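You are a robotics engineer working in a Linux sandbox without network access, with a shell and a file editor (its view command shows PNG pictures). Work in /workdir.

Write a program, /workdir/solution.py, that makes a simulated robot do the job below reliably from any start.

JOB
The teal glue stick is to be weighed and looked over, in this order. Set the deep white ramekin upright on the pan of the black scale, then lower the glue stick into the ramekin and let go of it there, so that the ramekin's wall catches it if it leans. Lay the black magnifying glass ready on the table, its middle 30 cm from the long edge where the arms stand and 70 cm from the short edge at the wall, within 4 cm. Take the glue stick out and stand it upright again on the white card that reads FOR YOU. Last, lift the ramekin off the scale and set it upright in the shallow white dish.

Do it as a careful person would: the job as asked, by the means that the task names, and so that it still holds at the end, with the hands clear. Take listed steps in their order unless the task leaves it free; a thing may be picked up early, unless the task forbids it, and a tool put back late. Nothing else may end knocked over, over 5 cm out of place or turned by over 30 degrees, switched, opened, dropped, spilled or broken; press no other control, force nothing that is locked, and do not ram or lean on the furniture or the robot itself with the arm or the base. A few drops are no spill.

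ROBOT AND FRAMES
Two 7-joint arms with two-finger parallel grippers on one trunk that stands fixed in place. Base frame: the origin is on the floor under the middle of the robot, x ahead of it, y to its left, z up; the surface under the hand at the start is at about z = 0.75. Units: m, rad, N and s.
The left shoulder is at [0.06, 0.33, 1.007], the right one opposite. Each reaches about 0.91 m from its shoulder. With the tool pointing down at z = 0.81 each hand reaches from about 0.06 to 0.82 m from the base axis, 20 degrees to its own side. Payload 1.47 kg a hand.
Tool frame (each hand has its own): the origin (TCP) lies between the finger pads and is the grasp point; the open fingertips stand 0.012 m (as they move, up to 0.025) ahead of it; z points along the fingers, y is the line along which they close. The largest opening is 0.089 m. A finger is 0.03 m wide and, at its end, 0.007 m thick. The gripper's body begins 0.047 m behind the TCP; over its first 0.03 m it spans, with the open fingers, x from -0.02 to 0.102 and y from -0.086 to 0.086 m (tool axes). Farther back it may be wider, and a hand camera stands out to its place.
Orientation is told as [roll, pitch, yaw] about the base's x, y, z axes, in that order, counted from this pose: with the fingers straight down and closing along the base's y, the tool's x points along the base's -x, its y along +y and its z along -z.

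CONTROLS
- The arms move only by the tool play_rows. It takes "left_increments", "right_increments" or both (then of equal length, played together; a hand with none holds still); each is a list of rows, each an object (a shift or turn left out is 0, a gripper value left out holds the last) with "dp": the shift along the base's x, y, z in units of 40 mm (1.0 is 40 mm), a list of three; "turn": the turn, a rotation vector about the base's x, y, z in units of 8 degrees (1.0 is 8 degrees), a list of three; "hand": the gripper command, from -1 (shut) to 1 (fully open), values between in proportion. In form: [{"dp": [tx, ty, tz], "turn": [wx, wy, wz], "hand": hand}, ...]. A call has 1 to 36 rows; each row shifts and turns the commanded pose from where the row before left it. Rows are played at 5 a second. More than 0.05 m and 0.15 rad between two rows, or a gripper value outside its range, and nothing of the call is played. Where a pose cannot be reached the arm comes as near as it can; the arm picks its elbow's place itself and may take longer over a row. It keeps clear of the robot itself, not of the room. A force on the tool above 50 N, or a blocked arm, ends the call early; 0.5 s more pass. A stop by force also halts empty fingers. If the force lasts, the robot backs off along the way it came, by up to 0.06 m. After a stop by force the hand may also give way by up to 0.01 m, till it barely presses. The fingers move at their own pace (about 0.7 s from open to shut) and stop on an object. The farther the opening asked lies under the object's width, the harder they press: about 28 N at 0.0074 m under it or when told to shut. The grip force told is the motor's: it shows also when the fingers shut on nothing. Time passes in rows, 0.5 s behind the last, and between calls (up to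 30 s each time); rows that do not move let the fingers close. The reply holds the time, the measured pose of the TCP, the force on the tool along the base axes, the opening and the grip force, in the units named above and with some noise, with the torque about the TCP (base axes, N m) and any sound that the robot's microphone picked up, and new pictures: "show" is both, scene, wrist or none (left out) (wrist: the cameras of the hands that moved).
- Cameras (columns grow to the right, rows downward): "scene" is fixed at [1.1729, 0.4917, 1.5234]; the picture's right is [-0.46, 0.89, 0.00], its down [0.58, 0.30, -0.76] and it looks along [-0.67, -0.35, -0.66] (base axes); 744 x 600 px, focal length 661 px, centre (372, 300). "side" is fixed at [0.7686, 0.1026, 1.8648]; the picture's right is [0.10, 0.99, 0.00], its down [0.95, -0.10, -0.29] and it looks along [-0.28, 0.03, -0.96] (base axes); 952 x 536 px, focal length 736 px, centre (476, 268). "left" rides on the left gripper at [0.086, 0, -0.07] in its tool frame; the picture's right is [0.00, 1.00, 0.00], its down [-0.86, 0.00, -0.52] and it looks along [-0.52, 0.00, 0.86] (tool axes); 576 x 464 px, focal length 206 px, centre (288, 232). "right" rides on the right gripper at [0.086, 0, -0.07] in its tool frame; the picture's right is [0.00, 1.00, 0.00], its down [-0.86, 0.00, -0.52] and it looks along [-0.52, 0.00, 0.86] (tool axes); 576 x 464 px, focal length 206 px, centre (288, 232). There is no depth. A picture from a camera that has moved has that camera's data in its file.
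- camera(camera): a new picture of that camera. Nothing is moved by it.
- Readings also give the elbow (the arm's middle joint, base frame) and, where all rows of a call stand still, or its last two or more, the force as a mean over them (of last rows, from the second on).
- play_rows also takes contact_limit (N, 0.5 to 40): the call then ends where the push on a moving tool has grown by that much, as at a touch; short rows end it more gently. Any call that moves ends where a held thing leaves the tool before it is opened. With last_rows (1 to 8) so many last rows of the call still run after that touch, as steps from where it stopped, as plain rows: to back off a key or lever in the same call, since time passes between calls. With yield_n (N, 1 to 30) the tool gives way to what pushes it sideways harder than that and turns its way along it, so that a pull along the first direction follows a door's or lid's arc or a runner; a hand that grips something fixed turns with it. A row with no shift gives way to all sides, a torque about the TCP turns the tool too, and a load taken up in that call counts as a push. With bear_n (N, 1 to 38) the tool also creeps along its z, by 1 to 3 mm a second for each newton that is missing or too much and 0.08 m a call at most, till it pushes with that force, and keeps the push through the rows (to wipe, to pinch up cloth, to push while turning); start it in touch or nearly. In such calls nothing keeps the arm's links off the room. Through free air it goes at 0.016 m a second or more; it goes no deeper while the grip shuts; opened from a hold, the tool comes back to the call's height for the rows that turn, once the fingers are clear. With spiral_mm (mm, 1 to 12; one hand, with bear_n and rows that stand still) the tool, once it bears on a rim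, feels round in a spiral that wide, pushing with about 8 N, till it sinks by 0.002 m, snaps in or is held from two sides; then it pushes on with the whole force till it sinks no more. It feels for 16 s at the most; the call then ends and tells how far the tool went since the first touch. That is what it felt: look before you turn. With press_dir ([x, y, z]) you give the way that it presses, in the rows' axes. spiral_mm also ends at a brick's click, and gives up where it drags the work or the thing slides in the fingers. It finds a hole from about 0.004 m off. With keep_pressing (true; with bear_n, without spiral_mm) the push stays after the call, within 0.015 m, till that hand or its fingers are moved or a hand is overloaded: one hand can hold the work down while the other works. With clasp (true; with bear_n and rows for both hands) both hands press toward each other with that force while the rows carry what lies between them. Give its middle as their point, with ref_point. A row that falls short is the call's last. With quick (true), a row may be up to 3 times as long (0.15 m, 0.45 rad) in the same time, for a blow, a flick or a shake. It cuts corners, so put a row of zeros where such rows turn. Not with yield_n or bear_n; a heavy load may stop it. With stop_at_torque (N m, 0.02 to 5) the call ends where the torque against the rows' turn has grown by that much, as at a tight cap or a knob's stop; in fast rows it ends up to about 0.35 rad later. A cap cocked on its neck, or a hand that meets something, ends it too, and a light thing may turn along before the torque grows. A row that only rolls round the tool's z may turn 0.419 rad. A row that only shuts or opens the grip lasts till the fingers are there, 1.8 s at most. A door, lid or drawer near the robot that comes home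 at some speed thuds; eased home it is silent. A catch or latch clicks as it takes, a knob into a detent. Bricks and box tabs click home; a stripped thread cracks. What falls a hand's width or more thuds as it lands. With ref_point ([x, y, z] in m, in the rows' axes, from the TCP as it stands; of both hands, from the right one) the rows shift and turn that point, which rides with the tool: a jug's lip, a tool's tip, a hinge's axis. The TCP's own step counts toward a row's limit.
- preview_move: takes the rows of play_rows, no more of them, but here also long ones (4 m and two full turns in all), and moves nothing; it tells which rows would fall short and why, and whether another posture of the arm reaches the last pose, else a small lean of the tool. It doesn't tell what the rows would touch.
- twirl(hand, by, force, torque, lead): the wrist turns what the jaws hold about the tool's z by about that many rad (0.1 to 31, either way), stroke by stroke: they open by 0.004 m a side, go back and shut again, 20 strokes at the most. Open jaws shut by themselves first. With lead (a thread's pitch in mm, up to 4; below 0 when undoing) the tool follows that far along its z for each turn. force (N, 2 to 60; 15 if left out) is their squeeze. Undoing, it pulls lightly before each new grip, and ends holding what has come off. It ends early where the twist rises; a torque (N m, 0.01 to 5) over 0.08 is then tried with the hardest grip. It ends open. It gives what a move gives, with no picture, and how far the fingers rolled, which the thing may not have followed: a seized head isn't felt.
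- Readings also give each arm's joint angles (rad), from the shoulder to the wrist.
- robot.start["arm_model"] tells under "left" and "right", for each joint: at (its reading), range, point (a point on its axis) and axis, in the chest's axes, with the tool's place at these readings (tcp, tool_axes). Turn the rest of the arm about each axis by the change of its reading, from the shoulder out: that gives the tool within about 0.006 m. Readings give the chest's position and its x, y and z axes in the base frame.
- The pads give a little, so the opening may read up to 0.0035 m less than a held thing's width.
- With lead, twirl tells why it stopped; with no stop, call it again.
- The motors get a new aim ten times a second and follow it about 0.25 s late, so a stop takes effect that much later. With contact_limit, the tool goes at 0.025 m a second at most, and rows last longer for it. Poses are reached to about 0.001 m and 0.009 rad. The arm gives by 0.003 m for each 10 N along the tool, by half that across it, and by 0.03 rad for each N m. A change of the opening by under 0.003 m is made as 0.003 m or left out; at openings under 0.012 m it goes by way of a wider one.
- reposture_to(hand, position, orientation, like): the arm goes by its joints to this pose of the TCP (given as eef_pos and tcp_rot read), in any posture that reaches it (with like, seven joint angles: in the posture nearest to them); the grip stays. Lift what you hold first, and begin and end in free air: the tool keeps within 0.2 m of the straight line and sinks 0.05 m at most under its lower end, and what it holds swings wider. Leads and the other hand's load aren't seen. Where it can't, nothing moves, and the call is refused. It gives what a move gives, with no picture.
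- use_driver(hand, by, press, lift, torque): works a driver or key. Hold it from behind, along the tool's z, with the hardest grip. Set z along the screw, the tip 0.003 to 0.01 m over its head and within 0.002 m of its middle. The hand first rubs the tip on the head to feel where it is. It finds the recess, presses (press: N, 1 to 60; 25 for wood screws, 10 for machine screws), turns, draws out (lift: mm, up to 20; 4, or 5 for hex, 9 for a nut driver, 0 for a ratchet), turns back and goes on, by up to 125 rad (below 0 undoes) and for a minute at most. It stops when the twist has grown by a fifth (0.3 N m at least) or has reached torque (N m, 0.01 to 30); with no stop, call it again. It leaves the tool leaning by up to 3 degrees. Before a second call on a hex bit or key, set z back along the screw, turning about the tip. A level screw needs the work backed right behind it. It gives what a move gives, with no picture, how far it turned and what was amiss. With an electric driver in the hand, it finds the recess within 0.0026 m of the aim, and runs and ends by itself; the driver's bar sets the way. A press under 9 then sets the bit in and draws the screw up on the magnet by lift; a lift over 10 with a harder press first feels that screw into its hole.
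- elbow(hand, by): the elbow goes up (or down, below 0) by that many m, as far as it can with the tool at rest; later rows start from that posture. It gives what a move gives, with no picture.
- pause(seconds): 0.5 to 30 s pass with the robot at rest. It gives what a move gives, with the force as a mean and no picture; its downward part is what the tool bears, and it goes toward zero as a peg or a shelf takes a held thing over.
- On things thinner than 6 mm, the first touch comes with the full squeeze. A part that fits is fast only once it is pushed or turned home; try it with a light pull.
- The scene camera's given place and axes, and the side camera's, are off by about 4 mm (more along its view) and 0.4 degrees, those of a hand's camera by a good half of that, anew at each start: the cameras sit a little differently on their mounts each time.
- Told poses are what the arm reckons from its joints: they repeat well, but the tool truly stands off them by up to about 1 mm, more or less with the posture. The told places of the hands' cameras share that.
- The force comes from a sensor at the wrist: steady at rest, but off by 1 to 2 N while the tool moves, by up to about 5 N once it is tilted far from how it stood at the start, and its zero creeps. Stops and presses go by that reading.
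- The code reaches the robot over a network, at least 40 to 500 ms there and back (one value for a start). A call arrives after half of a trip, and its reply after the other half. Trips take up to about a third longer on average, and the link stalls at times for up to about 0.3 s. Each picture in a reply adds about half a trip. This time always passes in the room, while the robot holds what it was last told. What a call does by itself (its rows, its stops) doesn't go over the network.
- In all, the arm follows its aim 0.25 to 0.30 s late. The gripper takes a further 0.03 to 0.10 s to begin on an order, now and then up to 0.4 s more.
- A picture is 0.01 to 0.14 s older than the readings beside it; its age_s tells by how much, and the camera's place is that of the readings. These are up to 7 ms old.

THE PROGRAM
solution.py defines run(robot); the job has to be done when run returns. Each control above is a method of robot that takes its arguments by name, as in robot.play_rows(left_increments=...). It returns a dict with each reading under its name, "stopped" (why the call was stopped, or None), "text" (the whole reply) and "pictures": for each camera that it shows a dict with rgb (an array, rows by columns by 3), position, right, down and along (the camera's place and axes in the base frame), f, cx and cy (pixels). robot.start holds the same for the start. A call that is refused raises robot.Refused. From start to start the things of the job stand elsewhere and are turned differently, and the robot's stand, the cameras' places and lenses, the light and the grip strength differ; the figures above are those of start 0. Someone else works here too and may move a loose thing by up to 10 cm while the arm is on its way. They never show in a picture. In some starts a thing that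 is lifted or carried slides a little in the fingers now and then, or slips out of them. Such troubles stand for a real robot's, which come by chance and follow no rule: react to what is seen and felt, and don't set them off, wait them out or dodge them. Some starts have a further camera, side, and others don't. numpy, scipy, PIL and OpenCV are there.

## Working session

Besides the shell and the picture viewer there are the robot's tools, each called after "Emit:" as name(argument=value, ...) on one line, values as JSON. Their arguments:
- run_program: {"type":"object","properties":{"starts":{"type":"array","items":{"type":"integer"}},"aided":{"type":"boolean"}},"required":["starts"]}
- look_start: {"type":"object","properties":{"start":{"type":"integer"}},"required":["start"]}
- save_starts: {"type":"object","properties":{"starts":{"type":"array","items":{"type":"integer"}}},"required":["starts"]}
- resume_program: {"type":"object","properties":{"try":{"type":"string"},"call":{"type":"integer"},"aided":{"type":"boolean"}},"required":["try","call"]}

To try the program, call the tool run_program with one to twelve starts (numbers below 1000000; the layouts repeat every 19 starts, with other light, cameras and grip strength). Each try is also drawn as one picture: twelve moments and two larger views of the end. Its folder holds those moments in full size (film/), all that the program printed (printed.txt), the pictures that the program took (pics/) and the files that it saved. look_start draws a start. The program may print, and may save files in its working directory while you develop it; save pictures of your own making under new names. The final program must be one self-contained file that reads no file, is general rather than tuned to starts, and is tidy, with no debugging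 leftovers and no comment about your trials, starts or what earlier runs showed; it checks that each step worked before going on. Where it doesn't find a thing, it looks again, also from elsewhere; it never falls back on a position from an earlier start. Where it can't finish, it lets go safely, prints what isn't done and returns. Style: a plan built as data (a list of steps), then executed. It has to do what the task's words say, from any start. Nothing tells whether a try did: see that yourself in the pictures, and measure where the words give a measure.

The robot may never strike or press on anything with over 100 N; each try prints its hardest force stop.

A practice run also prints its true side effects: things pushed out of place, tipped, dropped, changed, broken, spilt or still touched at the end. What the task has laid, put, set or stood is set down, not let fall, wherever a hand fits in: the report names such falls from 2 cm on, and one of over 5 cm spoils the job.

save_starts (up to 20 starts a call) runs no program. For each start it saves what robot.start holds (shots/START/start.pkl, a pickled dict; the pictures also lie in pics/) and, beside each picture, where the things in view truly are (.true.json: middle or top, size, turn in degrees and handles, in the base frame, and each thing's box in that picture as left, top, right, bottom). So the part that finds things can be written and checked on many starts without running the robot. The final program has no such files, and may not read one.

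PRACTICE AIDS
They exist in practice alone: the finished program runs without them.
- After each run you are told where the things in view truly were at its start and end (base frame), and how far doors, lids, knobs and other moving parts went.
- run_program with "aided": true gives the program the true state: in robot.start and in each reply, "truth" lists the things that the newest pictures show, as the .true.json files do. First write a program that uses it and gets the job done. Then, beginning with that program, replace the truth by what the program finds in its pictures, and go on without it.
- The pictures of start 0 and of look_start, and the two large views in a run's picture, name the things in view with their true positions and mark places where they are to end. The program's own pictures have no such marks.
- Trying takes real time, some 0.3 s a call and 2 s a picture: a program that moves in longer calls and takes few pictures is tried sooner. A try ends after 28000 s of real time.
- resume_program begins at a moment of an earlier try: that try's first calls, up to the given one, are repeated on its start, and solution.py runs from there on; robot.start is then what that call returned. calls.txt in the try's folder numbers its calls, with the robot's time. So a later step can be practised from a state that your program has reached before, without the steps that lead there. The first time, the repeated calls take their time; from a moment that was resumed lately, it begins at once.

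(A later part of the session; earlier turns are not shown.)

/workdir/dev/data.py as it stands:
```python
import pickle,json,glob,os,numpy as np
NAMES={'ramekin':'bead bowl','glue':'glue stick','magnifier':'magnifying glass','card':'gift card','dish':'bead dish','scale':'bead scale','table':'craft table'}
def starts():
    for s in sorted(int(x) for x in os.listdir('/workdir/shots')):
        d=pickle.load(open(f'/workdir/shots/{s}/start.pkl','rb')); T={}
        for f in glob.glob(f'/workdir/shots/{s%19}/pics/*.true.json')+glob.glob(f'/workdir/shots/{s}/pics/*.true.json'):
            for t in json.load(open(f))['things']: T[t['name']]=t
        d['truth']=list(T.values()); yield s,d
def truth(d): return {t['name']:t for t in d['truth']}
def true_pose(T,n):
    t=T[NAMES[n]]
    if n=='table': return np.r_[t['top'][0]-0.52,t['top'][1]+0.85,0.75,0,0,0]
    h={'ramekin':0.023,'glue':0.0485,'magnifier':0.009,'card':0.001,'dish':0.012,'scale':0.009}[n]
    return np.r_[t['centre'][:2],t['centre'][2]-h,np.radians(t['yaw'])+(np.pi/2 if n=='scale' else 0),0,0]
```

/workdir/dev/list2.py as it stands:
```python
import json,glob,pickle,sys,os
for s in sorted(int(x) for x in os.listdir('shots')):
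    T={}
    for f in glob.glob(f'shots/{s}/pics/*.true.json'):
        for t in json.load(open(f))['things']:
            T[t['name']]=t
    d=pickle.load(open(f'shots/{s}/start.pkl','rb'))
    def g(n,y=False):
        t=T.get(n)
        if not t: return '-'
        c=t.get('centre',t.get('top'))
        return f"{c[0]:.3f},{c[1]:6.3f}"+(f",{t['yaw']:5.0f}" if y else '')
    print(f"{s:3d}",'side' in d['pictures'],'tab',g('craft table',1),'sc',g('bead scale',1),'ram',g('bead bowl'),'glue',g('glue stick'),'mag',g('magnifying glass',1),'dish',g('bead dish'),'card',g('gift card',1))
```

View /workdir/start0/pics/000_scene.png

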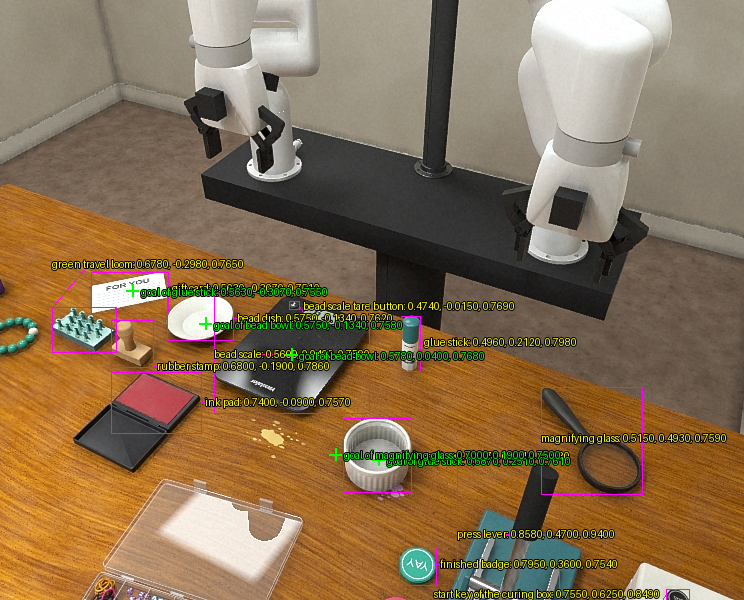

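View /workdir/start0/pics/000_side.png

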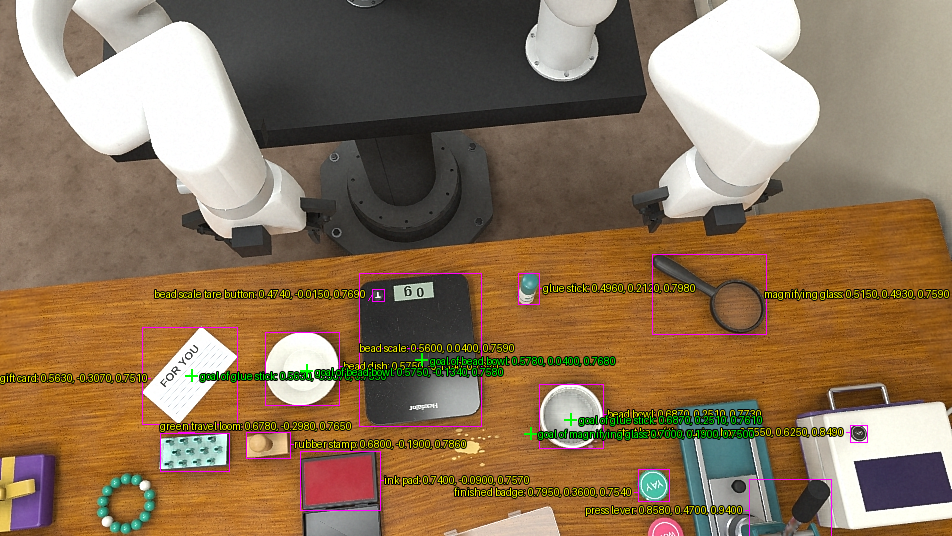

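```bash
cd /workdir/dev; cat t4.py t4b.py t2.py; python list2.py; ls ../runs ../runs/006_start1; cat ../runs/006_start1/printed.txt | cut -c1-230
```

```text
import sys,time; sys.path.insert(0,'dev')
from data import *; from percept import *
np.set_printoptions(precision=2,suppress=True,linewidth=200)
xs,ys=np.meshgrid(np.arange(0.3,0.9,0.004),np.arange(-0.65,0.72,0.004)); places=np.c_[xs.ravel(),ys.ravel(),np.full(xs.size,0.75)]
R={}; tm={}
for s,d in starts():
    T=truth(d); V=[]
    for c,p in d['pictures'].items():
        sh=calibrate(View(c,p,[]),tool_pose(d,c),0.0888) if c in HANDS else 0
        V.append(View(c,p,robot_parts(d,c),sh))
    for n in ('ramekin','glue','magnifier','dish','card','scale'):
        t0=time.time(); S=SHAPES[n]; tp=true_pose(T,n)
        turns=np.c_[np.arange(S.turns)*S.period/S.turns,np.zeros((S.turns,2))]
        sp=np.eye(6)[[0,1,3] if S.turns>1 else [0,1]]*np.array([1,1,1,8,0,0])
        G=[]
        for v in V:
            for g in scan(S,v,places,turns):
                g=refine(S,v,g,sp*0.003,6,80); q=quality(S,v,g)
                if q[0]>0.4 and all(np.linalg.norm(g[:2]-o[:2])>0.02 for o in G): G.append(g)
        res=[]
        for g in G:
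            F=[refine(S,v,g,sp*0.008,8,120) for v in V]; Q=np.array([quality(S,v,f) for v,f in zip(V,F)])
            res.append((np.linalg.norm(g[:2]-tp[:2]),g,Q,np.array([f-tp for f in F])))
        R[s,n]=res; tm.setdefault(n,[]).append(time.time()-t0)
pickle.dump(R,open('dev/t4.pkl','wb')); print({n:round(np.mean(v),2) for n,v in tm.items()})
import pickle,numpy as np
np.set_printoptions(precision=2,suppress=True,linewidth=200)
R=pickle.load(open('dev/t4.pkl','rb'))
for n in ('ramekin','glue','magnifier','dish','card','scale'):
  for K in (4,3):
    tr=[];fa=[];Q=[];Ee=[];mar=[]
    for (s,m),res in R.items():
        if m!=n: continue
        ev=[((r[2][:K,0]-0.42)*r[2][:K,1]).sum() for r in res]
        t=[e for e,r in zip(ev,res) if r[0]<0.03]; f=[e for e,r in zip(ev,res) if r[0]>=0.03]
        tr.append(max(t,default=-9)); fa.append(max(f,default=-9))
        if tr[-1]-fa[-1]<0.25: print('   close',s,n,K,tr[-1],fa[-1],res[ev.index(fa[-1])][1][:2],res[ev.index(fa[-1])][2].T.ravel())
        if t: r=res[ev.index(max(t))]; Q.append(np.where(r[2][:,1]>0.6,r[2][:,0],np.nan)); Ee.append(np.where(r[2][:,1]>0.6,np.linalg.norm(r[3][:,:2],axis=1),np.nan))
    print(n,K,'true',np.percentile(tr,[0,10,50]),'false',np.percentile(fa,[50,90,100]),*(('qmin',np.nanmin(Q,0),'qmed',np.nanmedian(Q,0),'err mm med',np.nanmedian(Ee,0)*1000,'max',np.nanmax(Ee,0)*1000) if K==4 else ()))
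import sys,time; sys.path.insert(0,'dev')
from data import *; from percept import *; import percept as P
from scipy.optimize import minimize
np.set_printoptions(precision=1,suppress=True,linewidth=200)
from PIL import Image
cases={n:[] for n in SHAPES}; ims=[]
for s in (1,2,3,4):
    L=pickle.load(open(f'runs/006_start{s}/log.pkl','rb'))
    sh={}
    for h in HANDS:
        t=tool_pose(L[0],h); sh[h]=axes(t).T@calibrate(View(h,L[0]['pictures'][h],[]),t,0.0888)
    print(s,sh['left']*1000,sh['right']*1000)
    for i,d in enumerate(L):
        T=truth(d)
        for c,p in d['pictures'].items():
            if c not in HANDS and not (s==3 and d['tag']=='carried glue stick'): continue
            v=View(c,p,robot_parts(d,c),axes(tool_pose(d,c))@sh[c] if c in HANDS else 0)
            if s==3 and d['tag']=='carried glue stick':
                im=p['rgb'].copy(); im[cv2.morphologyEx(v.clear,cv2.MORPH_GRADIENT,np.ones((2,2),np.uint8))>0]=(0,255,0); ims.append(im[:464])
            if c not in HANDS: continue
            v.kinds=v.kinds.astype(np.float32)
            for n in ('ramekin','glue','magnifier','dish','card','scale'):
                if NAMES[n] not in T or T[NAMES[n]]['tilt']>1: continue
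                tp=true_pose(T,n)
                if np.linalg.norm(tp[:3]-v.eye)>0.3: continue
                if quality(SHAPES[n],v,tp)[1]<0.5: continue
                f=refine(SHAPES[n],v,tp,np.eye(6)[:4 if SHAPES[n].turns>1 else 3]*np.array([.003,.003,.003,.05,0,0]))
                cases[n].append((v if n in('ramekin','glue','magnifier') and d['tag'].split()[-1][:3] in('bow','sti','gla') and (i+s)%2 else None,tp,f,quality(SHAPES[n],v,f),axes(tool_pose(d,c)).T@(f-tp)[:3]*1000,d['tag']))
Image.fromarray(np.hstack(ims[:3])).save('dev/t.png')
for n,C in cases.items():
    if not C: continue
    e=np.array([c[4] for c in C]); q=np.array([c[3][0] for c in C])
    print(n,len(C),'mean',e.mean(0),'std',e.std(0),'max',abs(e).max(0),'q',np.percentile(q*100,[0,10,50,100]))
for n,fn,D in (('glue',glue_outline,P.G),('ramekin',ramekin_outline,P.RM),('magnifier',magnifier_outline,P.M)):
    C=[c for c in cases[n] if c[0] is not None]; K=list(D); rng=np.random.default_rng(0); J=rng.normal(size=(40,3))*0.0008
    def cost(x):
        sp=Shape(fn(dict(zip(K,x/1000))),[],spun=n=='glue')
        return -np.mean([score(sp,c[0],c[1]+np.c_[J,np.zeros((40,3))],0.0007).max() for c in C])
    x0=np.array([D[k] for k in K])*1000
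    r=minimize(cost,x0,method='Nelder-Mead',options=dict(initial_simplex=np.vstack([x0,x0+np.eye(len(K))*1.0]),maxfev=250))
    print(n,len(C),dict(zip(K,np.round(r.x,1).tolist())),cost(x0),r.fun)
../runs:
002_start13
004_start11
005_start0
006_start1
006_start2
006_start3
006_start4
007_start10
007_start21
007_start23
007_start5
007_start6
007_start8

../runs/006_start1:
calls.txt
film
film.png
log.pkl
pics
printed.txt
solution.py
[10.7] go right park err [ 1.3 -2.   0.7] w 0.0 gf 22.4 F [0.1, 0.0, 0.1] q [-0.5, -0.4, 0.2, 2.2, 0.1, 1.4, 2.0] 
[-0.501, -0.435, 0.194, 2.211, 0.08, 1.36, 1.958]
[14.7] go left park err [0.9 0.4 0.2] w 0.0 gf 19.9 F [-0.1, 0.1, -0.1] q [0.9, -0.5, -0.9, 2.1, -0.4, 1.4, -1.8] 
[0.635, -0.37, -0.726, 2.068, -0.25, 1.367, -1.88] ['left hand out of reach, approached as far as the arm can: row 1']
[17.0] go left  err [0.  0.2 0.3] w 0.0 gf 20.1 F [-0.1, 0.2, 0.2] q [0.6, -0.4, -0.7, 2.1, -0.2, 1.4, -1.9] 
[19.5] go left hover bead bowl err [ 0.9 -0.5  0. ] w 0.0341 gf 0.0 F [-0.2, 0.0, 0.2] q [0.8, 0.1, -0.6, 2.0, 0.1, 0.9, -1.6] 
   truth bead bowl {'centre': [0.612, 0.203, 0.773], 'yaw': -119.0, 'tilt': 0, 'foot_top_z': [0.75, 0.796]} 
[21.0] go left near bead bowl err [-0.2  0.5  0.2] w 0.0341 gf 0.1 F [0.1, 0.0, 0.3] q [0.7, 0.3, -0.5, 2.0, 0.2, 0.7, -1.7] 
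   truth bead bowl {'centre': [0.612, 0.203, 0.773], 'yaw': -119.0, 'tilt': 0, 'foot_top_z': [0.75, 0.796]} 
[23.8] go left  err [-0.7  0.1 -0.5] w 0.0341 gf 0.0 F [0.2, 0.2, 0.1] q [0.7, 0.5, -0.5, 2.1, 0.3, 0.6, -1.8] 
[25.1] grip left w 0.0077 gf 27.9 F [-0.7, 0.1, 0.1] 
[27.9] go left lifted bead bowl err [ 0.4  0.3 -0.1] w 0.0077 gf 28.2 F [-0.1, 0.1, -1.9] q [0.7, 0.3, -0.5, 2.0, 0.2, 0.9, -1.7] 
   truth bead bowl {'centre': [0.615, 0.204, 0.884], 'yaw': -118.0, 'tilt': 0, 'foot_top_z': [0.861, 0.907]} [ -1. -40.  21.]
[30.3] go left carried bead bowl err [1.1 0.1 0.2] w 0.0077 gf 28.1 F [-0.1, -0.1, -2.2] q [0.9, 0.3, -0.4, 1.9, 0.2, 0.9, -1.7] 
   truth bead bowl {'centre': [0.579, 0.04, 0.884], 'yaw': -134.0, 'tilt': 0, 'foot_top_z': [0.861, 0.907]} [ -1. -40.  22.]
  goal [0.578 0.04  0.768]
[31.4] go left  err [-0.9  0.1  0.2] w 0.0077 gf 28.0 F [-0.1, 0.1, -1.9] q [0.9, 0.3, -0.4, 1.9, 0.2, 0.9, -1.7] 
[37.2] go left down bead bowl err [-0.6 -0.   4.9] w 0.0077 gf 27.7 F [-0.1, 0.1, -1.8] q [0.9, 0.5, -0.4, 2.0, 0.3, 0.7, -1.7] ['stopped in row 25 (left hand): touch']
   truth bead bowl {'centre': [0.577, 0.04, 0.791], 'yaw': -134.0, 'tilt': 0, 'foot_top_z': [0.768, 0.814]} [ -1. -40.  21.]
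[38.5] grip left w 0.0264 gf 0.0 F [-0.2, 0.1, 0.1] 
[40.0] go left after bead bowl err [-0.2 -0.2 -0.1] w 0.0264 gf 0.0 F [-0.3, 0.0, 0.3] q [0.9, 0.3, -0.4, 1.8, 0.1, 1.0, -1.7] 
   truth bead bowl {'centre': [0.578, 0.04, 0.791], 'yaw': -134.0, 'tilt': 0, 'foot_top_z': [0.768, 0.814]} 
[41.1] go left  err [ 0.2 -0.1  0. ] w 0.0264 gf 0.0 F [0.0, 0.0, 0.0] q [0.9, 0.3, -0.4, 1.8, 0.1, 1.0, -1.7] 
[44.7] go left hover glue stick err [-0.3  0.3  0. ] w 0.0552 gf 0.1 F [0.0, 0.1, 0.1] q [0.5, 0.6, -0.6, 1.4, 0.4, 1.2, -1.4] 
   truth glue stick {'centre': [0.691, 0.317, 0.798], 'yaw': -73.0, 'tilt': 0, 'foot_top_z': [0.75, 0.847]} 
[46.0] go left near glue stick err [ 0.5 -1.1  0.8] w 0.0552 gf 0.0 F [-0.1, -0.5, 0.4] q [0.4, 0.7, -0.6, 1.4, 0.4, 1.2, -1.4] 
   truth glue stick {'centre': [0.691, 0.317, 0.798], 'yaw': -73.0, 'tilt': 0, 'foot_top_z': [0.75, 0.847]} 
[49.7] go left  err [-0.6  0.7 -0.9] w 0.0552 gf 0.1 F [-0.1, 0.2, 0.2] q [0.4, 0.8, -0.6, 1.5, 0.4, 1.0, -1.4] 
[51.0] grip left w 0.0248 gf 28.7 F [-0.2, 0.0, 0.2] 
[53.1] go left lifted glue stick err [-0.4  1.6  0.8] w 0.0248 gf 27.9 F [-0.1, 0.1, -0.6] q [0.4, 0.7, -0.6, 1.4, 0.4, 1.2, -1.4] 
   truth glue stick {'centre': [0.691, 0.318, 0.88], 'yaw': -73.0, 'tilt': 0, 'foot_top_z': [0.832, 0.929]} [ 1. -0. 31.]
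[56.9] go left carried glue stick err [ 0.8  0.2 -0.9] w 0.0248 gf 28.1 F [-0.2, 0.1, -0.3] q [0.9, 0.5, -0.5, 1.6, 0.2, 1.1, -1.4] 
   truth glue stick {'centre': [0.579, 0.04, 0.878], 'yaw': -102.0, 'tilt': 0, 'foot_top_z': [0.83, 0.927]} [ 1. -0. 31.]
  goal [0.578 0.04  0.776]
[58.0] go left  err [-0.1 -1.5 -0.5] w 0.0248 gf 27.8 F [0.0, 0.0, -0.3] q [0.9, 0.5, -0.5, 1.6, 0.2, 1.1, -1.4] 
[61.8] go left down glue stick err [-0.2  0.2  4.3] w 0.0248 gf 28.2 F [0.1, -0.2, 0.4] q [0.9, 0.6, -0.4, 1.7, 0.3, 1.0, -1.4] ['stopped in row 15 (left hand): touch']
   truth glue stick {'centre': [0.578, 0.041, 0.825], 'yaw': -102.0, 'tilt': 0, 'foot_top_z': [0.776, 0.873]} [ 0. -1. 30.]
[63.3] grip left w 0.0505 gf 0.0 F [0.0, 0.0, 0.2] 
[64.6] go left after glue stick err [-0.3  0.8 -0.2] w 0.0505 gf 0.0 F [0.2, 0.1, 0.1] q [0.9, 0.5, -0.4, 1.6, 0.2, 1.2, -1.3] 
   truth glue stick {'centre': [0.578, 0.041, 0.824], 'yaw': -102.0, 'tilt': 0, 'foot_top_z': [0.776, 0.873]} 
[65.7] go left  err [ 0.2 -0.1 -0.2] w 0.0505 gf 0.1 F [-0.3, 0.1, 0.0] q [0.9, 0.5, -0.4, 1.6, 0.2, 1.2, -1.3] 
[71.2] go left hover magnifying glass err [-0.7 -0.2 -0.1] w 0.0505 gf 0.0 F [-0.3, 0.2, 0.1] q [0.6, 0.5, -1.1, 1.8, 0.5, 1.1, 0.5] 
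   truth magnifying glass {'centre': [0.584, 0.468, 0.759], 'yaw': -117.0, 'tilt': 0, 'foot_top_z': [0.75, 0.768]} 
[72.8] go left near magnifying glass err [ 0.4  0.1 -0.1] w 0.0505 gf 0.1 F [0.2, 0.0, 0.4] q [0.5, 0.7, -0.9, 1.8, 0.7, 1.0, 0.4] 
   truth magnifying glass {'centre': [0.584, 0.468, 0.759], 'yaw': -117.0, 'tilt': 0, 'foot_top_z': [0.75, 0.768]} 
[75.6] go left  err [-1.  -0.4  0.7] w 0.0505 gf 0.1 F [-0.3, 0.1, 0.3] q [0.4, 0.8, -0.8, 1.8, 0.7, 0.9, 0.3] 
[77.0] grip left w 0.0236 gf 28.0 F [-0.4, -0.3, 0.4] 
[78.7] go left lifted magnifying glass err [ 0.1 -0.5 -0.2] w 0.0236 gf 27.4 F [-0.2, -0.8, -1.2] q [0.4, 0.7, -0.9, 1.8, 0.6, 1.0, 0.4] 
   truth magnifying glass {'centre': [0.585, 0.468, 0.808], 'yaw': -117.0, 'tilt': 0, 'foot_top_z': [0.799, 0.817]} [-34.   1.  20.]
[82.7] go left carried magnifying glass err [ 0.4  0.7 -0.2] w 0.0236 gf 27.8 F [0.0, 0.4, -1.2] q [0.9, 1.0, -1.1, 1.5, 0.9, 1.2, 2.6] 
   truth magnifying glass {'centre': [0.7, 0.19, 0.808], 'yaw': -17.0, 'tilt': 0, 'foot_top_z': [0.798, 0.818]} [-34.  -0.  20.]
  goal [0.7  0.19 0.75]
[83.8] go left  err [-0.4 -0.2 -0.4] w 0.0236 gf 27.8 F [-0.3, 0.2, -0.8] q [0.9, 1.0, -1.1, 1.5, 0.9, 1.2, 2.6] 
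[87.5] go left down magnifying glass err [ 0.1 -0.3  3.8] w 0.0236 gf 27.5 F [0.0, 0.3, 0.4] q [0.9, 1.1, -1.0, 1.5, 1.0, 1.1, 2.6] ['stopped in row 14 (left hand): touch']
   truth magnifying glass {'centre': [0.7, 0.19, 0.759], 'yaw': -17.0, 'tilt': 0, 'foot_top_z': [0.75, 0.768]} [-34.   0.  20.]
[89.3] grip left w 0.0496 gf 0.0 F [-0.2, 0.1, 0.3] 
[91.2] go left after magnifying glass err [-0.4  0.7 -0.1] w 0.0496 gf 0.0 F [-0.1, -0.1, 0.2] q [0.9, 0.9, -1.2, 1.4, 0.8, 1.4, 2.6] 
   truth magnifying glass {'centre': [0.7, 0.19, 0.759], 'yaw': -17.0, 'tilt': 0, 'foot_top_z': [0.75, 0.768]} 
[94.7] go left park err [-0.6 -0.7 -0.4] w 0.0496 gf 0.1 F [-0.4, -0.2, 0.3] q [1.7, 0.7, -2.3, 2.2, 0.5, 1.5, 2.1] 
[95.7] go right  err [0. 0. 0.] w 0.0 gf 22.4 F [-0.1, -0.1, -0.1] q [-0.5, -0.4, 0.2, 2.2, 0.1, 1.4, 2.0] 
[103.4] go right hover glue stick err [0.6 0.  1.9] w 0.0552 gf 0.1 F [0.0, -0.2, -0.1] q [0.2, 0.6, 0.6, 1.4, -0.3, 1.2, -1.0] 
   truth glue stick {'centre': [0.578, 0.041, 0.824], 'yaw': -102.0, 'tilt': 0, 'foot_top_z': [0.776, 0.873]} 
[104.7] go right near glue stick err [ 0.2  0.2 -0.3] w 0.0552 gf 0.0 F [0.0, -0.1, 0.0] q [0.3, 0.7, 0.5, 1.3, -0.4, 1.2, -1.0] 
   truth glue stick {'centre': [0.578, 0.041, 0.824], 'yaw': -102.0, 'tilt': 0, 'foot_top_z': [0.776, 0.873]} 
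[107.5] go right  err [ 0.  -0.1 -0.5] w 0.0552 gf 0.1 F [0.0, -0.1, -0.2] q [0.3, 0.7, 0.5, 1.4, -0.4, 1.1, -1.0] 
[108.8] grip right w 0.0245 gf 28.3 F [-0.2, -0.1, -0.1] 
[110.7] go right lifted glue stick err [ 0.2 -0.1  0.7] w 0.0245 gf 27.2 F [-0.2, -0.1, -0.7] q [0.3, 0.7, 0.5, 1.3, -0.3, 1.2, -1.0] 
   truth glue stick {'centre': [0.578, 0.041, 0.886], 'yaw': -102.0, 'tilt': 0, 'foot_top_z': [0.837, 0.934]} [ 0. -0. 31.]
[115.5] go right carried glue stick err [-1.3 -1.1  0.6] w 0.0245 gf 28.2 F [0.0, -0.1, -0.6] q [-0.3, 0.2, 0.3, 2.0, -0.1, 1.0, -1.2] 
   truth glue stick {'centre': [0.566, -0.349, 0.885], 'yaw': -140.0, 'tilt': 0, 'foot_top_z': [0.837, 0.934]} [ 0.  0. 32.]
  goal [ 0.567 -0.348  0.751]
[116.6] go right  err [ 0.1  0.1 -0.3] w 0.0245 gf 27.7 F [-0.1, -0.1, -0.7] q [-0.3, 0.2, 0.3, 2.0, -0.1, 1.0, -1.1] 
[122.1] go right down glue stick err [ 0.7 -0.1  6.3] w 0.0245 gf 28.2 F [0.0, -0.2, 0.0] q [-0.4, 0.3, 0.3, 2.1, -0.1, 0.8, -1.1] ['stopped in row 23 (right hand): touch']
   truth glue stick {'centre': [0.567, -0.348, 0.801], 'yaw': -140.0, 'tilt': 0, 'foot_top_z': [0.752, 0.849]} [ 0. -1. 31.]
[123.2] grip right w 0.0499 gf 0.1 F [-0.2, -0.2, -0.2] 
[124.8] go right after glue stick err [-0.9  0.3 -1.2] w 0.0499 gf 0.1 F [-0.4, -0.2, -0.4] q [-0.4, 0.2, 0.3, 2.0, -0.1, 1.0, -1.1] 
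   truth glue stick {'centre': [0.567, -0.348, 0.801], 'yaw': -140.0, 'tilt': 0, 'foot_top_z': [0.752, 0.849]} 
[125.9] go right  err [0.5 0.7 1.1] w 0.0505 gf 0.1 F [0.0, -0.1, -0.3] q [-0.4, 0.2, 0.3, 2.0, -0.1, 1.0, -1.1] 
[129.1] go right hover bead bowl err [-0.3 -1.5 -0.1] w 0.0344 gf 0.0 F [-0.3, -0.4, -0.2] q [0.1, 0.4, 0.6, 1.7, -0.3, 1.0, -1.4] 
   truth bead bowl {'centre': [0.578, 0.04, 0.791], 'yaw': -134.0, 'tilt': 0, 'foot_top_z': [0.768, 0.814]} 
[130.6] go right near bead bowl err [ 0.3  0.7 -0.2] w 0.0344 gf 0.1 F [-0.2, 0.1, -0.1] q [0.1, 0.6, 0.6, 1.7, -0.4, 0.9, -1.3] 
   truth bead bowl {'centre': [0.578, 0.04, 0.791], 'yaw': -134.0, 'tilt': 0, 'foot_top_z': [0.768, 0.814]} 
[133.4] go right  err [-0.3 -0.   0.7] w 0.0344 gf 0.0 F [-0.1, 0.0, -0.3] q [0.2, 0.6, 0.5, 1.7, -0.4, 0.8, -1.3] 
[134.7] grip right w 0.0084 gf 28.5 F [-0.2, -0.4, -0.3] 
[136.2] go right lifted bead bowl err [ 0.1  0.1 -0.3] w 0.0084 gf 27.8 F [-0.3, -0.1, -2.4] q [0.2, 0.6, 0.6, 1.7, -0.4, 0.9, -1.3] 
   truth bead bowl {'centre': [0.579, 0.041, 0.83], 'yaw': -133.0, 'tilt': 0, 'foot_top_z': [0.807, 0.854]} [ 0. 39. 23.]
[139.0] go right carried bead bowl err [-1.   0.1 -0.7] w 0.0081 gf 28.0 F [-0.1, 0.1, -2.5] q [-0.2, 0.3, 0.5, 2.1, -0.2, 0.7, -1.4] 
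   truth bead bowl {'centre': [0.579, -0.16, 0.83], 'yaw': -151.0, 'tilt': 1, 'foot_top_z': [0.807, 0.854]} [ 1. 39. 23.]
  goal [ 0.58  -0.161  0.758]
[140.1] go right  err [0.8 0.  0.4] w 0.0081 gf 28.1 F [-0.1, -0.1, -2.4] q [-0.2, 0.3, 0.5, 2.1, -0.2, 0.7, -1.4] 
[143.3] go right down bead bowl err [-1.2 -0.4 13.4] w 0.0084 gf 28.1 F [-0.2, 0.1, -1.9] q [-0.2, 0.4, 0.5, 2.1, -0.3, 0.6, -1.4] ['stopped in row 13 (right hand): touch']
   truth bead bowl {'centre': [0.579, -0.162, 0.79], 'yaw': -151.0, 'tilt': 1, 'foot_top_z': [0.766, 0.814]} [ 0. 39. 22.]
[144.5] grip right w 0.0257 gf 0.1 F [-0.1, -0.1, -0.4] 
[146.0] go right after bead bowl err [-0.5 -0.3 -0.4] w 0.0257 gf 0.0 F [-0.3, -0.1, 0.2] q [-0.3, 0.1, 0.6, 2.0, -0.1, 0.9, -1.5] 
   truth bead bowl {'centre': [0.579, -0.162, 0.789], 'yaw': -150.0, 'tilt': 0, 'foot_top_z': [0.766, 0.812]} 
OKTraceback (most recent call last):
  File "/workdir/dev/list2.py", line 2, in <module>
    for s in sorted(int(x) for x in os.listdir('shots')):
                                    ~~~~~~~~~~^^^^^^^^^
FileNotFoundError: [Errno 2] No such file or directory: 'shots'
```

```bash
cd /workdir; python dev/list2.py | head -24; python - <<'E'
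import pickle
d=pickle.load(open('shots/0/start.pkl','rb'))
print([k for k in d])
for h in ('left','right'):
    print(h,d['arm_model'][h])
import json
for t in json.load(open('shots/0/pics/000_side.true.json'))['things']+json.load(open('shots/0/pics/000_scene.true.json'))['things']: print({k:v for k,v in t.items() if k not in('box',)})
E
```

```text
  0 True tab 0.920, 0.040,   90 sc 0.560, 0.040,  -90 ram 0.687, 0.251 glue 0.496, 0.212 mag 0.515, 0.493,   52 dish 0.575,-0.134 card 0.563,-0.307,  136
  1 True tab 0.920, 0.040,   90 sc 0.560, 0.040,  -90 ram 0.612, 0.203 glue 0.691, 0.317 mag 0.584, 0.468, -117 dish 0.580,-0.161 card 0.567,-0.348,  165
  2 True tab 0.920,-0.010,   90 sc 0.560,-0.010,  -90 ram 0.774, 0.208 glue 0.444, 0.231 mag 0.592, 0.405,  -93 dish 0.524,-0.254 card 0.455,-0.401,  158
  3 True tab 0.920, 0.040,   90 sc 0.560, 0.040,  -90 ram 0.660, 0.225 glue 0.450, 0.200 mag 0.487, 0.416,  108 dish 0.553,-0.153 card 0.560,-0.298, -108
  4 True tab 0.920,-0.060,   90 sc 0.560,-0.060,  -90 ram 0.705, 0.230 glue 0.690, 0.092 mag 0.460, 0.189,  110 dish 0.593,-0.227 card 0.500,-0.367,  163
  5 True tab 0.920,-0.060,   90 sc 0.560,-0.060,  -90 ram 0.444, 0.254 glue 0.683, 0.164 mag 0.443, 0.463,  -91 dish 0.568,-0.288 card 0.470,-0.270,   90
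  6 True tab 0.920,-0.060,   90 sc 0.560,-0.060,  -90 ram 0.729, 0.148 glue 0.622, 0.114 mag 0.493, 0.296,  -57 dish 0.573,-0.252 card 0.492,-0.392,   95
  7 True tab 0.920,-0.010,   90 sc 0.560,-0.010,  -90 ram 0.445, 0.251 glue 0.702,-0.036 mag 0.546, 0.479,  -32 dish 0.590,-0.190 card 0.454,-0.343,  -23
  8 True tab 0.870, 0.040,   90 sc 0.510, 0.040,  -90 ram 0.521, 0.533 glue 0.599, 0.178 mag 0.546, 0.270,    6 dish 0.456,-0.132 card 0.429,-0.296,   98
  9 True tab 0.920,-0.010,   90 sc 0.560,-0.010,  -90 ram 0.450, 0.259 glue 0.767, 0.215 mag 0.487, 0.460,   27 dish 0.566,-0.384 card 0.553,-0.207, -162
 10 True tab 0.920,-0.060,   90 sc 0.560,-0.060,  -90 ram 0.618, 0.209 glue 0.719, 0.077 mag 0.519, 0.432,   24 dish 0.570,-0.219 card 0.524,-0.380,  150
 11 True tab 0.920,-0.060,   90 sc 0.560,-0.060,  -90 ram 0.798, 0.162 glue 0.444, 0.281 mag 0.590, 0.373,   60 dish 0.502,-0.279 card 0.473,-0.420,   76
 12 True tab 0.920, 0.040,   90 sc 0.560, 0.040,  -90 ram 0.562, 0.356 glue 0.659, 0.220 mag 0.439, 0.284,   85 dish 0.553,-0.309 card 0.611,-0.099, -177
 13 True tab 0.870,-0.060,   90 sc 0.510,-0.060,  -90 ram 0.688, 0.112 glue 0.609, 0.295 mag 0.461, 0.475, -154 dish 0.498,-0.416 card 0.505,-0.255,  145
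 14 True tab 0.870, 0.040,   90 sc 0.510, 0.040,  -90 ram 0.637, 0.244 glue 0.712, 0.135 mag 0.416, 0.408,  -98 dish 0.438,-0.138 card 0.482,-0.290,  107
 15 True tab 0.870,-0.010,   90 sc 0.510,-0.010,  -90 ram 0.676, 0.209 glue 0.694, 0.082 mag 0.517, 0.472,  -56 dish 0.441,-0.376 card 0.451,-0.194,   43
 16 True tab 0.870, 0.040,   90 sc 0.510, 0.040,  -90 ram 0.708, 0.224 glue 0.372, 0.182 mag 0.494, 0.348, -111 dish 0.514,-0.312 card 0.479,-0.156,   83
 17 True tab 0.870, 0.040,   90 sc 0.510, 0.040,  -90 ram 0.652, 0.212 glue 0.615, 0.310 mag 0.406, 0.372, -108 dish 0.540,-0.140 card 0.398,-0.215,   55
 18 True tab 0.920,-0.010,   90 sc 0.560,-0.010,  -90 ram 0.508, 0.497 glue 0.708, 0.104 mag 0.572, 0.277,  118 dish 0.579,-0.246 card 0.446,-0.228,  -68
 19 True tab 0.920, 0.040,   90 sc 0.560, 0.040,  -90 ram 0.687, 0.251 glue 0.496, 0.212 mag 0.515, 0.493,   52 dish 0.575,-0.134 card 0.563,-0.307,  136
 20 True tab 0.920, 0.040,   90 sc 0.560, 0.040,  -90 ram 0.612, 0.203 glue 0.691, 0.317 mag 0.584, 0.468, -117 dish 0.580,-0.161 card 0.567,-0.348,  165
 21 True tab 0.920,-0.010,   90 sc 0.560,-0.010,  -90 ram 0.774, 0.208 glue 0.444, 0.231 mag 0.592, 0.405,  -93 dish 0.524,-0.254 card 0.455,-0.401,  158
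 22 True tab 0.920, 0.040,   90 sc 0.560, 0.040,  -90 ram 0.660, 0.225 glue 0.450, 0.200 mag 0.487, 0.416,  108 dish 0.553,-0.153 card 0.560,-0.298, -108
 23 True tab 0.920,-0.060,   90 sc 0.560,-0.060,  -90 ram 0.705, 0.230 glue 0.690, 0.092 mag 0.460, 0.189,  110 dish 0.593,-0.227 card 0.500,-0.367,  163
['stopped', 'text', 'time_s', 'left_eef_pos', 'left_tcp_rot', 'left_wrist_force', 'left_ft_torque', 'left_gripper_width', 'left_gripper_force', 'left_joint angles', 'left_elbow', 'right_eef_pos', 'right_tcp_rot', 'right_wrist_force', 'right_ft_torque', 'right_gripper_width', 'right_gripper_force', 'right_joint angles', 'right_elbow', 'chest position', 'chest axes', 'pictures', 'arm_model']
left {'at': [-1.42489, -0.44558, 1.076, 2.07729, 0.39846, 1.3069, 2.63789], 'range': [[-3.05433, 3.05433], [-2.02458, 2.05949], [-3.05433, 3.05433], [-0.05236, 3.15905], [-3.05433, 3.05433], [-1.65806, 3.10669], [-3.05433, 3.05433]], 'point': [[0.06, 0.33, 0.0], [0.06, 0.33, 0.0], [0.0416, 0.2051, 0.2644], [0.0906, 0.2206, 0.2751], [0.4113, 0.3623, 0.2553], [0.4113, 0.3623, 0.2553], [0.4779, 0.3994, 0.1585]], 'axis': [[0.0, 0.0, -1.0], [-0.9894, 0.1454, 0.0], [0.0627, 0.4264, -0.9023], [-0.3543, 0.8547, 0.3793], [-0.8463, -0.4657, 0.2588], [-0.4809, 0.8767, 0.0049], [0.0005, -0.0053, 1.0]], 'slides': [False, False, False, False, False, False, False], 'tcp': [0.4778, 0.4002, 0.0087], 'tool_axes': [[-1.0, 0.002, 0.0005], [0.002, 1.0, 0.0053], [-0.0005, 0.0053, -1.0]]}
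right {'at': [0.52569, -0.09338, -0.00576, 1.99421, -0.00035, 1.24041, -2.62026], 'range': [[-3.05433, 3.05433], [-2.02458, 2.05949], [-3.05433, 3.05433], [-0.05236, 3.15905], [-3.05433, 3.05433], [-1.65806, 3.10669], [-3.05433, 3.05433]], 'point': [[0.06, -0.33, 0.0], [0.06, -0.33, 0.0], [0.0364, -0.3437, 0.2917], [0.0817, -0.3177, 0.2966], [0.3847, -0.1442, 0.2589], [0.3847, -0.1442, 0.2589], [0.4507, -0.1064, 0.1619]], 'axis': [[0.0, 0.0, 1.0], [-0.5018, 0.865, 0.0], [-0.0806, -0.0468, 0.9956], [-0.4969, 0.8678, 0.0005], [0.8209, 0.4702, -0.3242], [-0.497, 0.8678, 0.0003], [0.0, 0.0003, -1.0]], 'slides': [False, False, False, False, False, False, False], 'tcp': [0.4507, -0.1064, 0.0121], 'tool_axes': [[-1.0, 0.0012, 0.0], [0.0012, 1.0, 0.0004], [0.0, 0.0003, -1.0]]}
{'name': 'bead bowl', 'centre': [0.687, 0.251, 0.773], 'size': [0.09, 0.088, 0.046], 'yaw': -135.0, 'tilt': 0, 'foot_top_z': [0.75, 0.796]}
{'name': 'bead scale pan', 'top': [0.578, 0.04, 0.768], 'size': [0.146, 0.14], 'yaw': -90.0}
{'name': 'glue stick', 'centre': [0.496, 0.212, 0.798], 'size': [0.025, 0.024, 0.097], 'yaw': 109.0, 'tilt': 0, 'foot_top_z': [0.75, 0.847]}
{'name': 'magnifying glass', 'centre': [0.515, 0.493, 0.759], 'size': [0.19, 0.083, 0.018], 'yaw': 52.0, 'tilt': 0, 'foot_top_z': [0.75, 0.768], 'handles': [[0.486, 0.455, 0.759]]}
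{'name': 'craft table', 'top': [0.92, 0.04, 0.75], 'size': [1.6, 0.5], 'yaw': 90.0}
{'name': 'gift card', 'centre': [0.563, -0.307, 0.751], 'size': [0.127, 0.076, 0.002], 'yaw': 136.0, 'tilt': 0, 'foot_top_z': [0.75, 0.752]}
{'name': 'dish', 'top': [0.575, -0.134, 0.758], 'size': [0.055, 0.055], 'yaw': -97.0}
{'name': 'bead scale tare button', 'centre': [0.474, -0.015, 0.769], 'handles': [[0.474, -0.015, 0.771]], 'moves': 'slides', 'axis': [0.0, 0.0, -1.0], 'now': -0.0, 'shut_open': [0.0, 0.002]}
{'name': 'bead dish', 'centre': [0.575, -0.134, 0.762], 'size': [0.11, 0.11, 0.024], 'yaw': -97.0, 'tilt': 0, 'foot_top_z': [0.75, 0.774]}
{'name': 'bead scale', 'centre': [0.56, 0.04, 0.759], 'size': [0.17, 0.22, 0.018], 'yaw': -90.0, 'tilt': 0, 'foot_top_z': [0.75, 0.768]}
{'name': 'rubber stamp', 'centre': [0.68, -0.19, 0.786], 'size': [0.06, 0.03, 0.073], 'yaw': -90.0, 'tilt': 0, 'foot_top_z': [0.75, 0.823]}
{'name': 'ink pad', 'centre': [0.74, -0.09, 0.757], 'size': [0.11, 0.072, 0.014], 'yaw': 90.0, 'tilt': 0, 'foot_top_z': [0.75, 0.764]}
{'name': 'press lever', 'centre': [0.858, 0.47, 0.94], 'handles': [[0.822, 0.47, 1.016]], 'moves': 'turns', 'axis': [0.0, -1.0, 0.0], 'pivot': [0.898, 0.47, 0.854], 'now': -0.0, 'shut_open': [0.0, 62.0]}
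{'name': 'start key of the curing box', 'centre': [0.755, 0.625, 0.849], 'handles': [[0.755, 0.625, 0.851]], 'moves': 'slides', 'axis': [0.0, 0.0, -1.0], 'now': -0.0, 'shut_open': [0.0, 0.002]}
{'name': 'green travel loom', 'centre': [0.678, -0.298, 0.765], 'size': [0.046, 0.096, 0.03], 'yaw': 178.0, 'tilt': 0, 'foot_top_z': [0.75, 0.78]}
{'name': 'finished badge', 'centre': [0.795, 0.36, 0.754], 'size': [0.044, 0.044, 0.008], 'yaw': -80.0, 'tilt': 0, 'foot_top_z': [0.75, 0.758]}
{'name': 'bead bowl', 'centre': [0.687, 0.251, 0.773], 'size': [0.09, 0.088, 0.046], 'yaw': -135.0, 'tilt': 0, 'foot_top_z': [0.75, 0.796]}
{'name': 'bead scale pan', 'top': [0.578, 0.04, 0.768], 'size': [0.146, 0.14], 'yaw': -90.0}
{'name': 'glue stick', 'centre': [0.496, 0.212, 0.798], 'size': [0.025, 0.024, 0.097], 'yaw': 109.0, 'tilt': 0, 'foot_top_z': [0.75, 0.847]}
{'name': 'magnifying glass', 'centre': [0.515, 0.493, 0.759], 'size': [0.19, 0.083, 0.018], 'yaw': 52.0, 'tilt': 0, 'foot_top_z': [0.75, 0.768], 'handles': [[0.486, 0.455, 0.759]]}
{'name': 'craft table', 'top': [0.92, 0.04, 0.75], 'size': [1.6, 0.5], 'yaw': 90.0}
{'name': 'gift card', 'centre': [0.563, -0.307, 0.751], 'size': [0.127, 0.076, 0.002], 'yaw': 136.0, 'tilt': 0, 'foot_top_z': [0.75, 0.752]}
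{'name': 'dish', 'top': [0.575, -0.134, 0.758], 'size': [0.055, 0.055], 'yaw': -97.0}
{'name': 'bead scale tare button', 'centre': [0.474, -0.015, 0.769], 'handles': [[0.474, -0.015, 0.771]], 'moves': 'slides', 'axis': [0.0, 0.0, -1.0], 'now': -0.0, 'shut_open': [0.0, 0.002]}
{'name': 'bead dish', 'centre': [0.575, -0.134, 0.762], 'size': [0.11, 0.11, 0.024], 'yaw': -97.0, 'tilt': 0, 'foot_top_z': [0.75, 0.774]}
{'name': 'bead scale', 'centre': [0.56, 0.04, 0.759], 'size': [0.17, 0.22, 0.018], 'yaw': -90.0, 'tilt': 0, 'foot_top_z': [0.75, 0.768]}
{'name': 'rubber stamp', 'centre': [0.68, -0.19, 0.786], 'size': [0.06, 0.03, 0.073], 'yaw': -90.0, 'tilt': 0, 'foot_top_z': [0.75, 0.823]}
{'name': 'ink pad', 'centre': [0.74, -0.09, 0.757], 'size': [0.11, 0.072, 0.014], 'yaw': 90.0, 'tilt': 0, 'foot_top_z': [0.75, 0.764]}
{'name': 'press lever', 'centre': [0.858, 0.47, 0.94], 'handles': [[0.822, 0.47, 1.016]], 'moves': 'turns', 'axis': [0.0, -1.0, 0.0], 'pivot': [0.898, 0.47, 0.854], 'now': -0.0, 'shut_open': [0.0, 62.0]}
{'name': 'start key of the curing box', 'centre': [0.755, 0.625, 0.849], 'handles': [[0.755, 0.625, 0.851]], 'moves': 'slides', 'axis': [0.0, 0.0, -1.0], 'now': -0.0, 'shut_open': [0.0, 0.002]}
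{'name': 'green travel loom', 'centre': [0.678, -0.298, 0.765], 'size': [0.046, 0.096, 0.03], 'yaw': 178.0, 'tilt': 0, 'foot_top_z': [0.75, 0.78]}
{'name': 'finished badge', 'centre': [0.795, 0.36, 0.754], 'size': [0.044, 0.044, 0.008], 'yaw': -80.0, 'tilt': 0, 'foot_top_z': [0.75, 0.758]}
```

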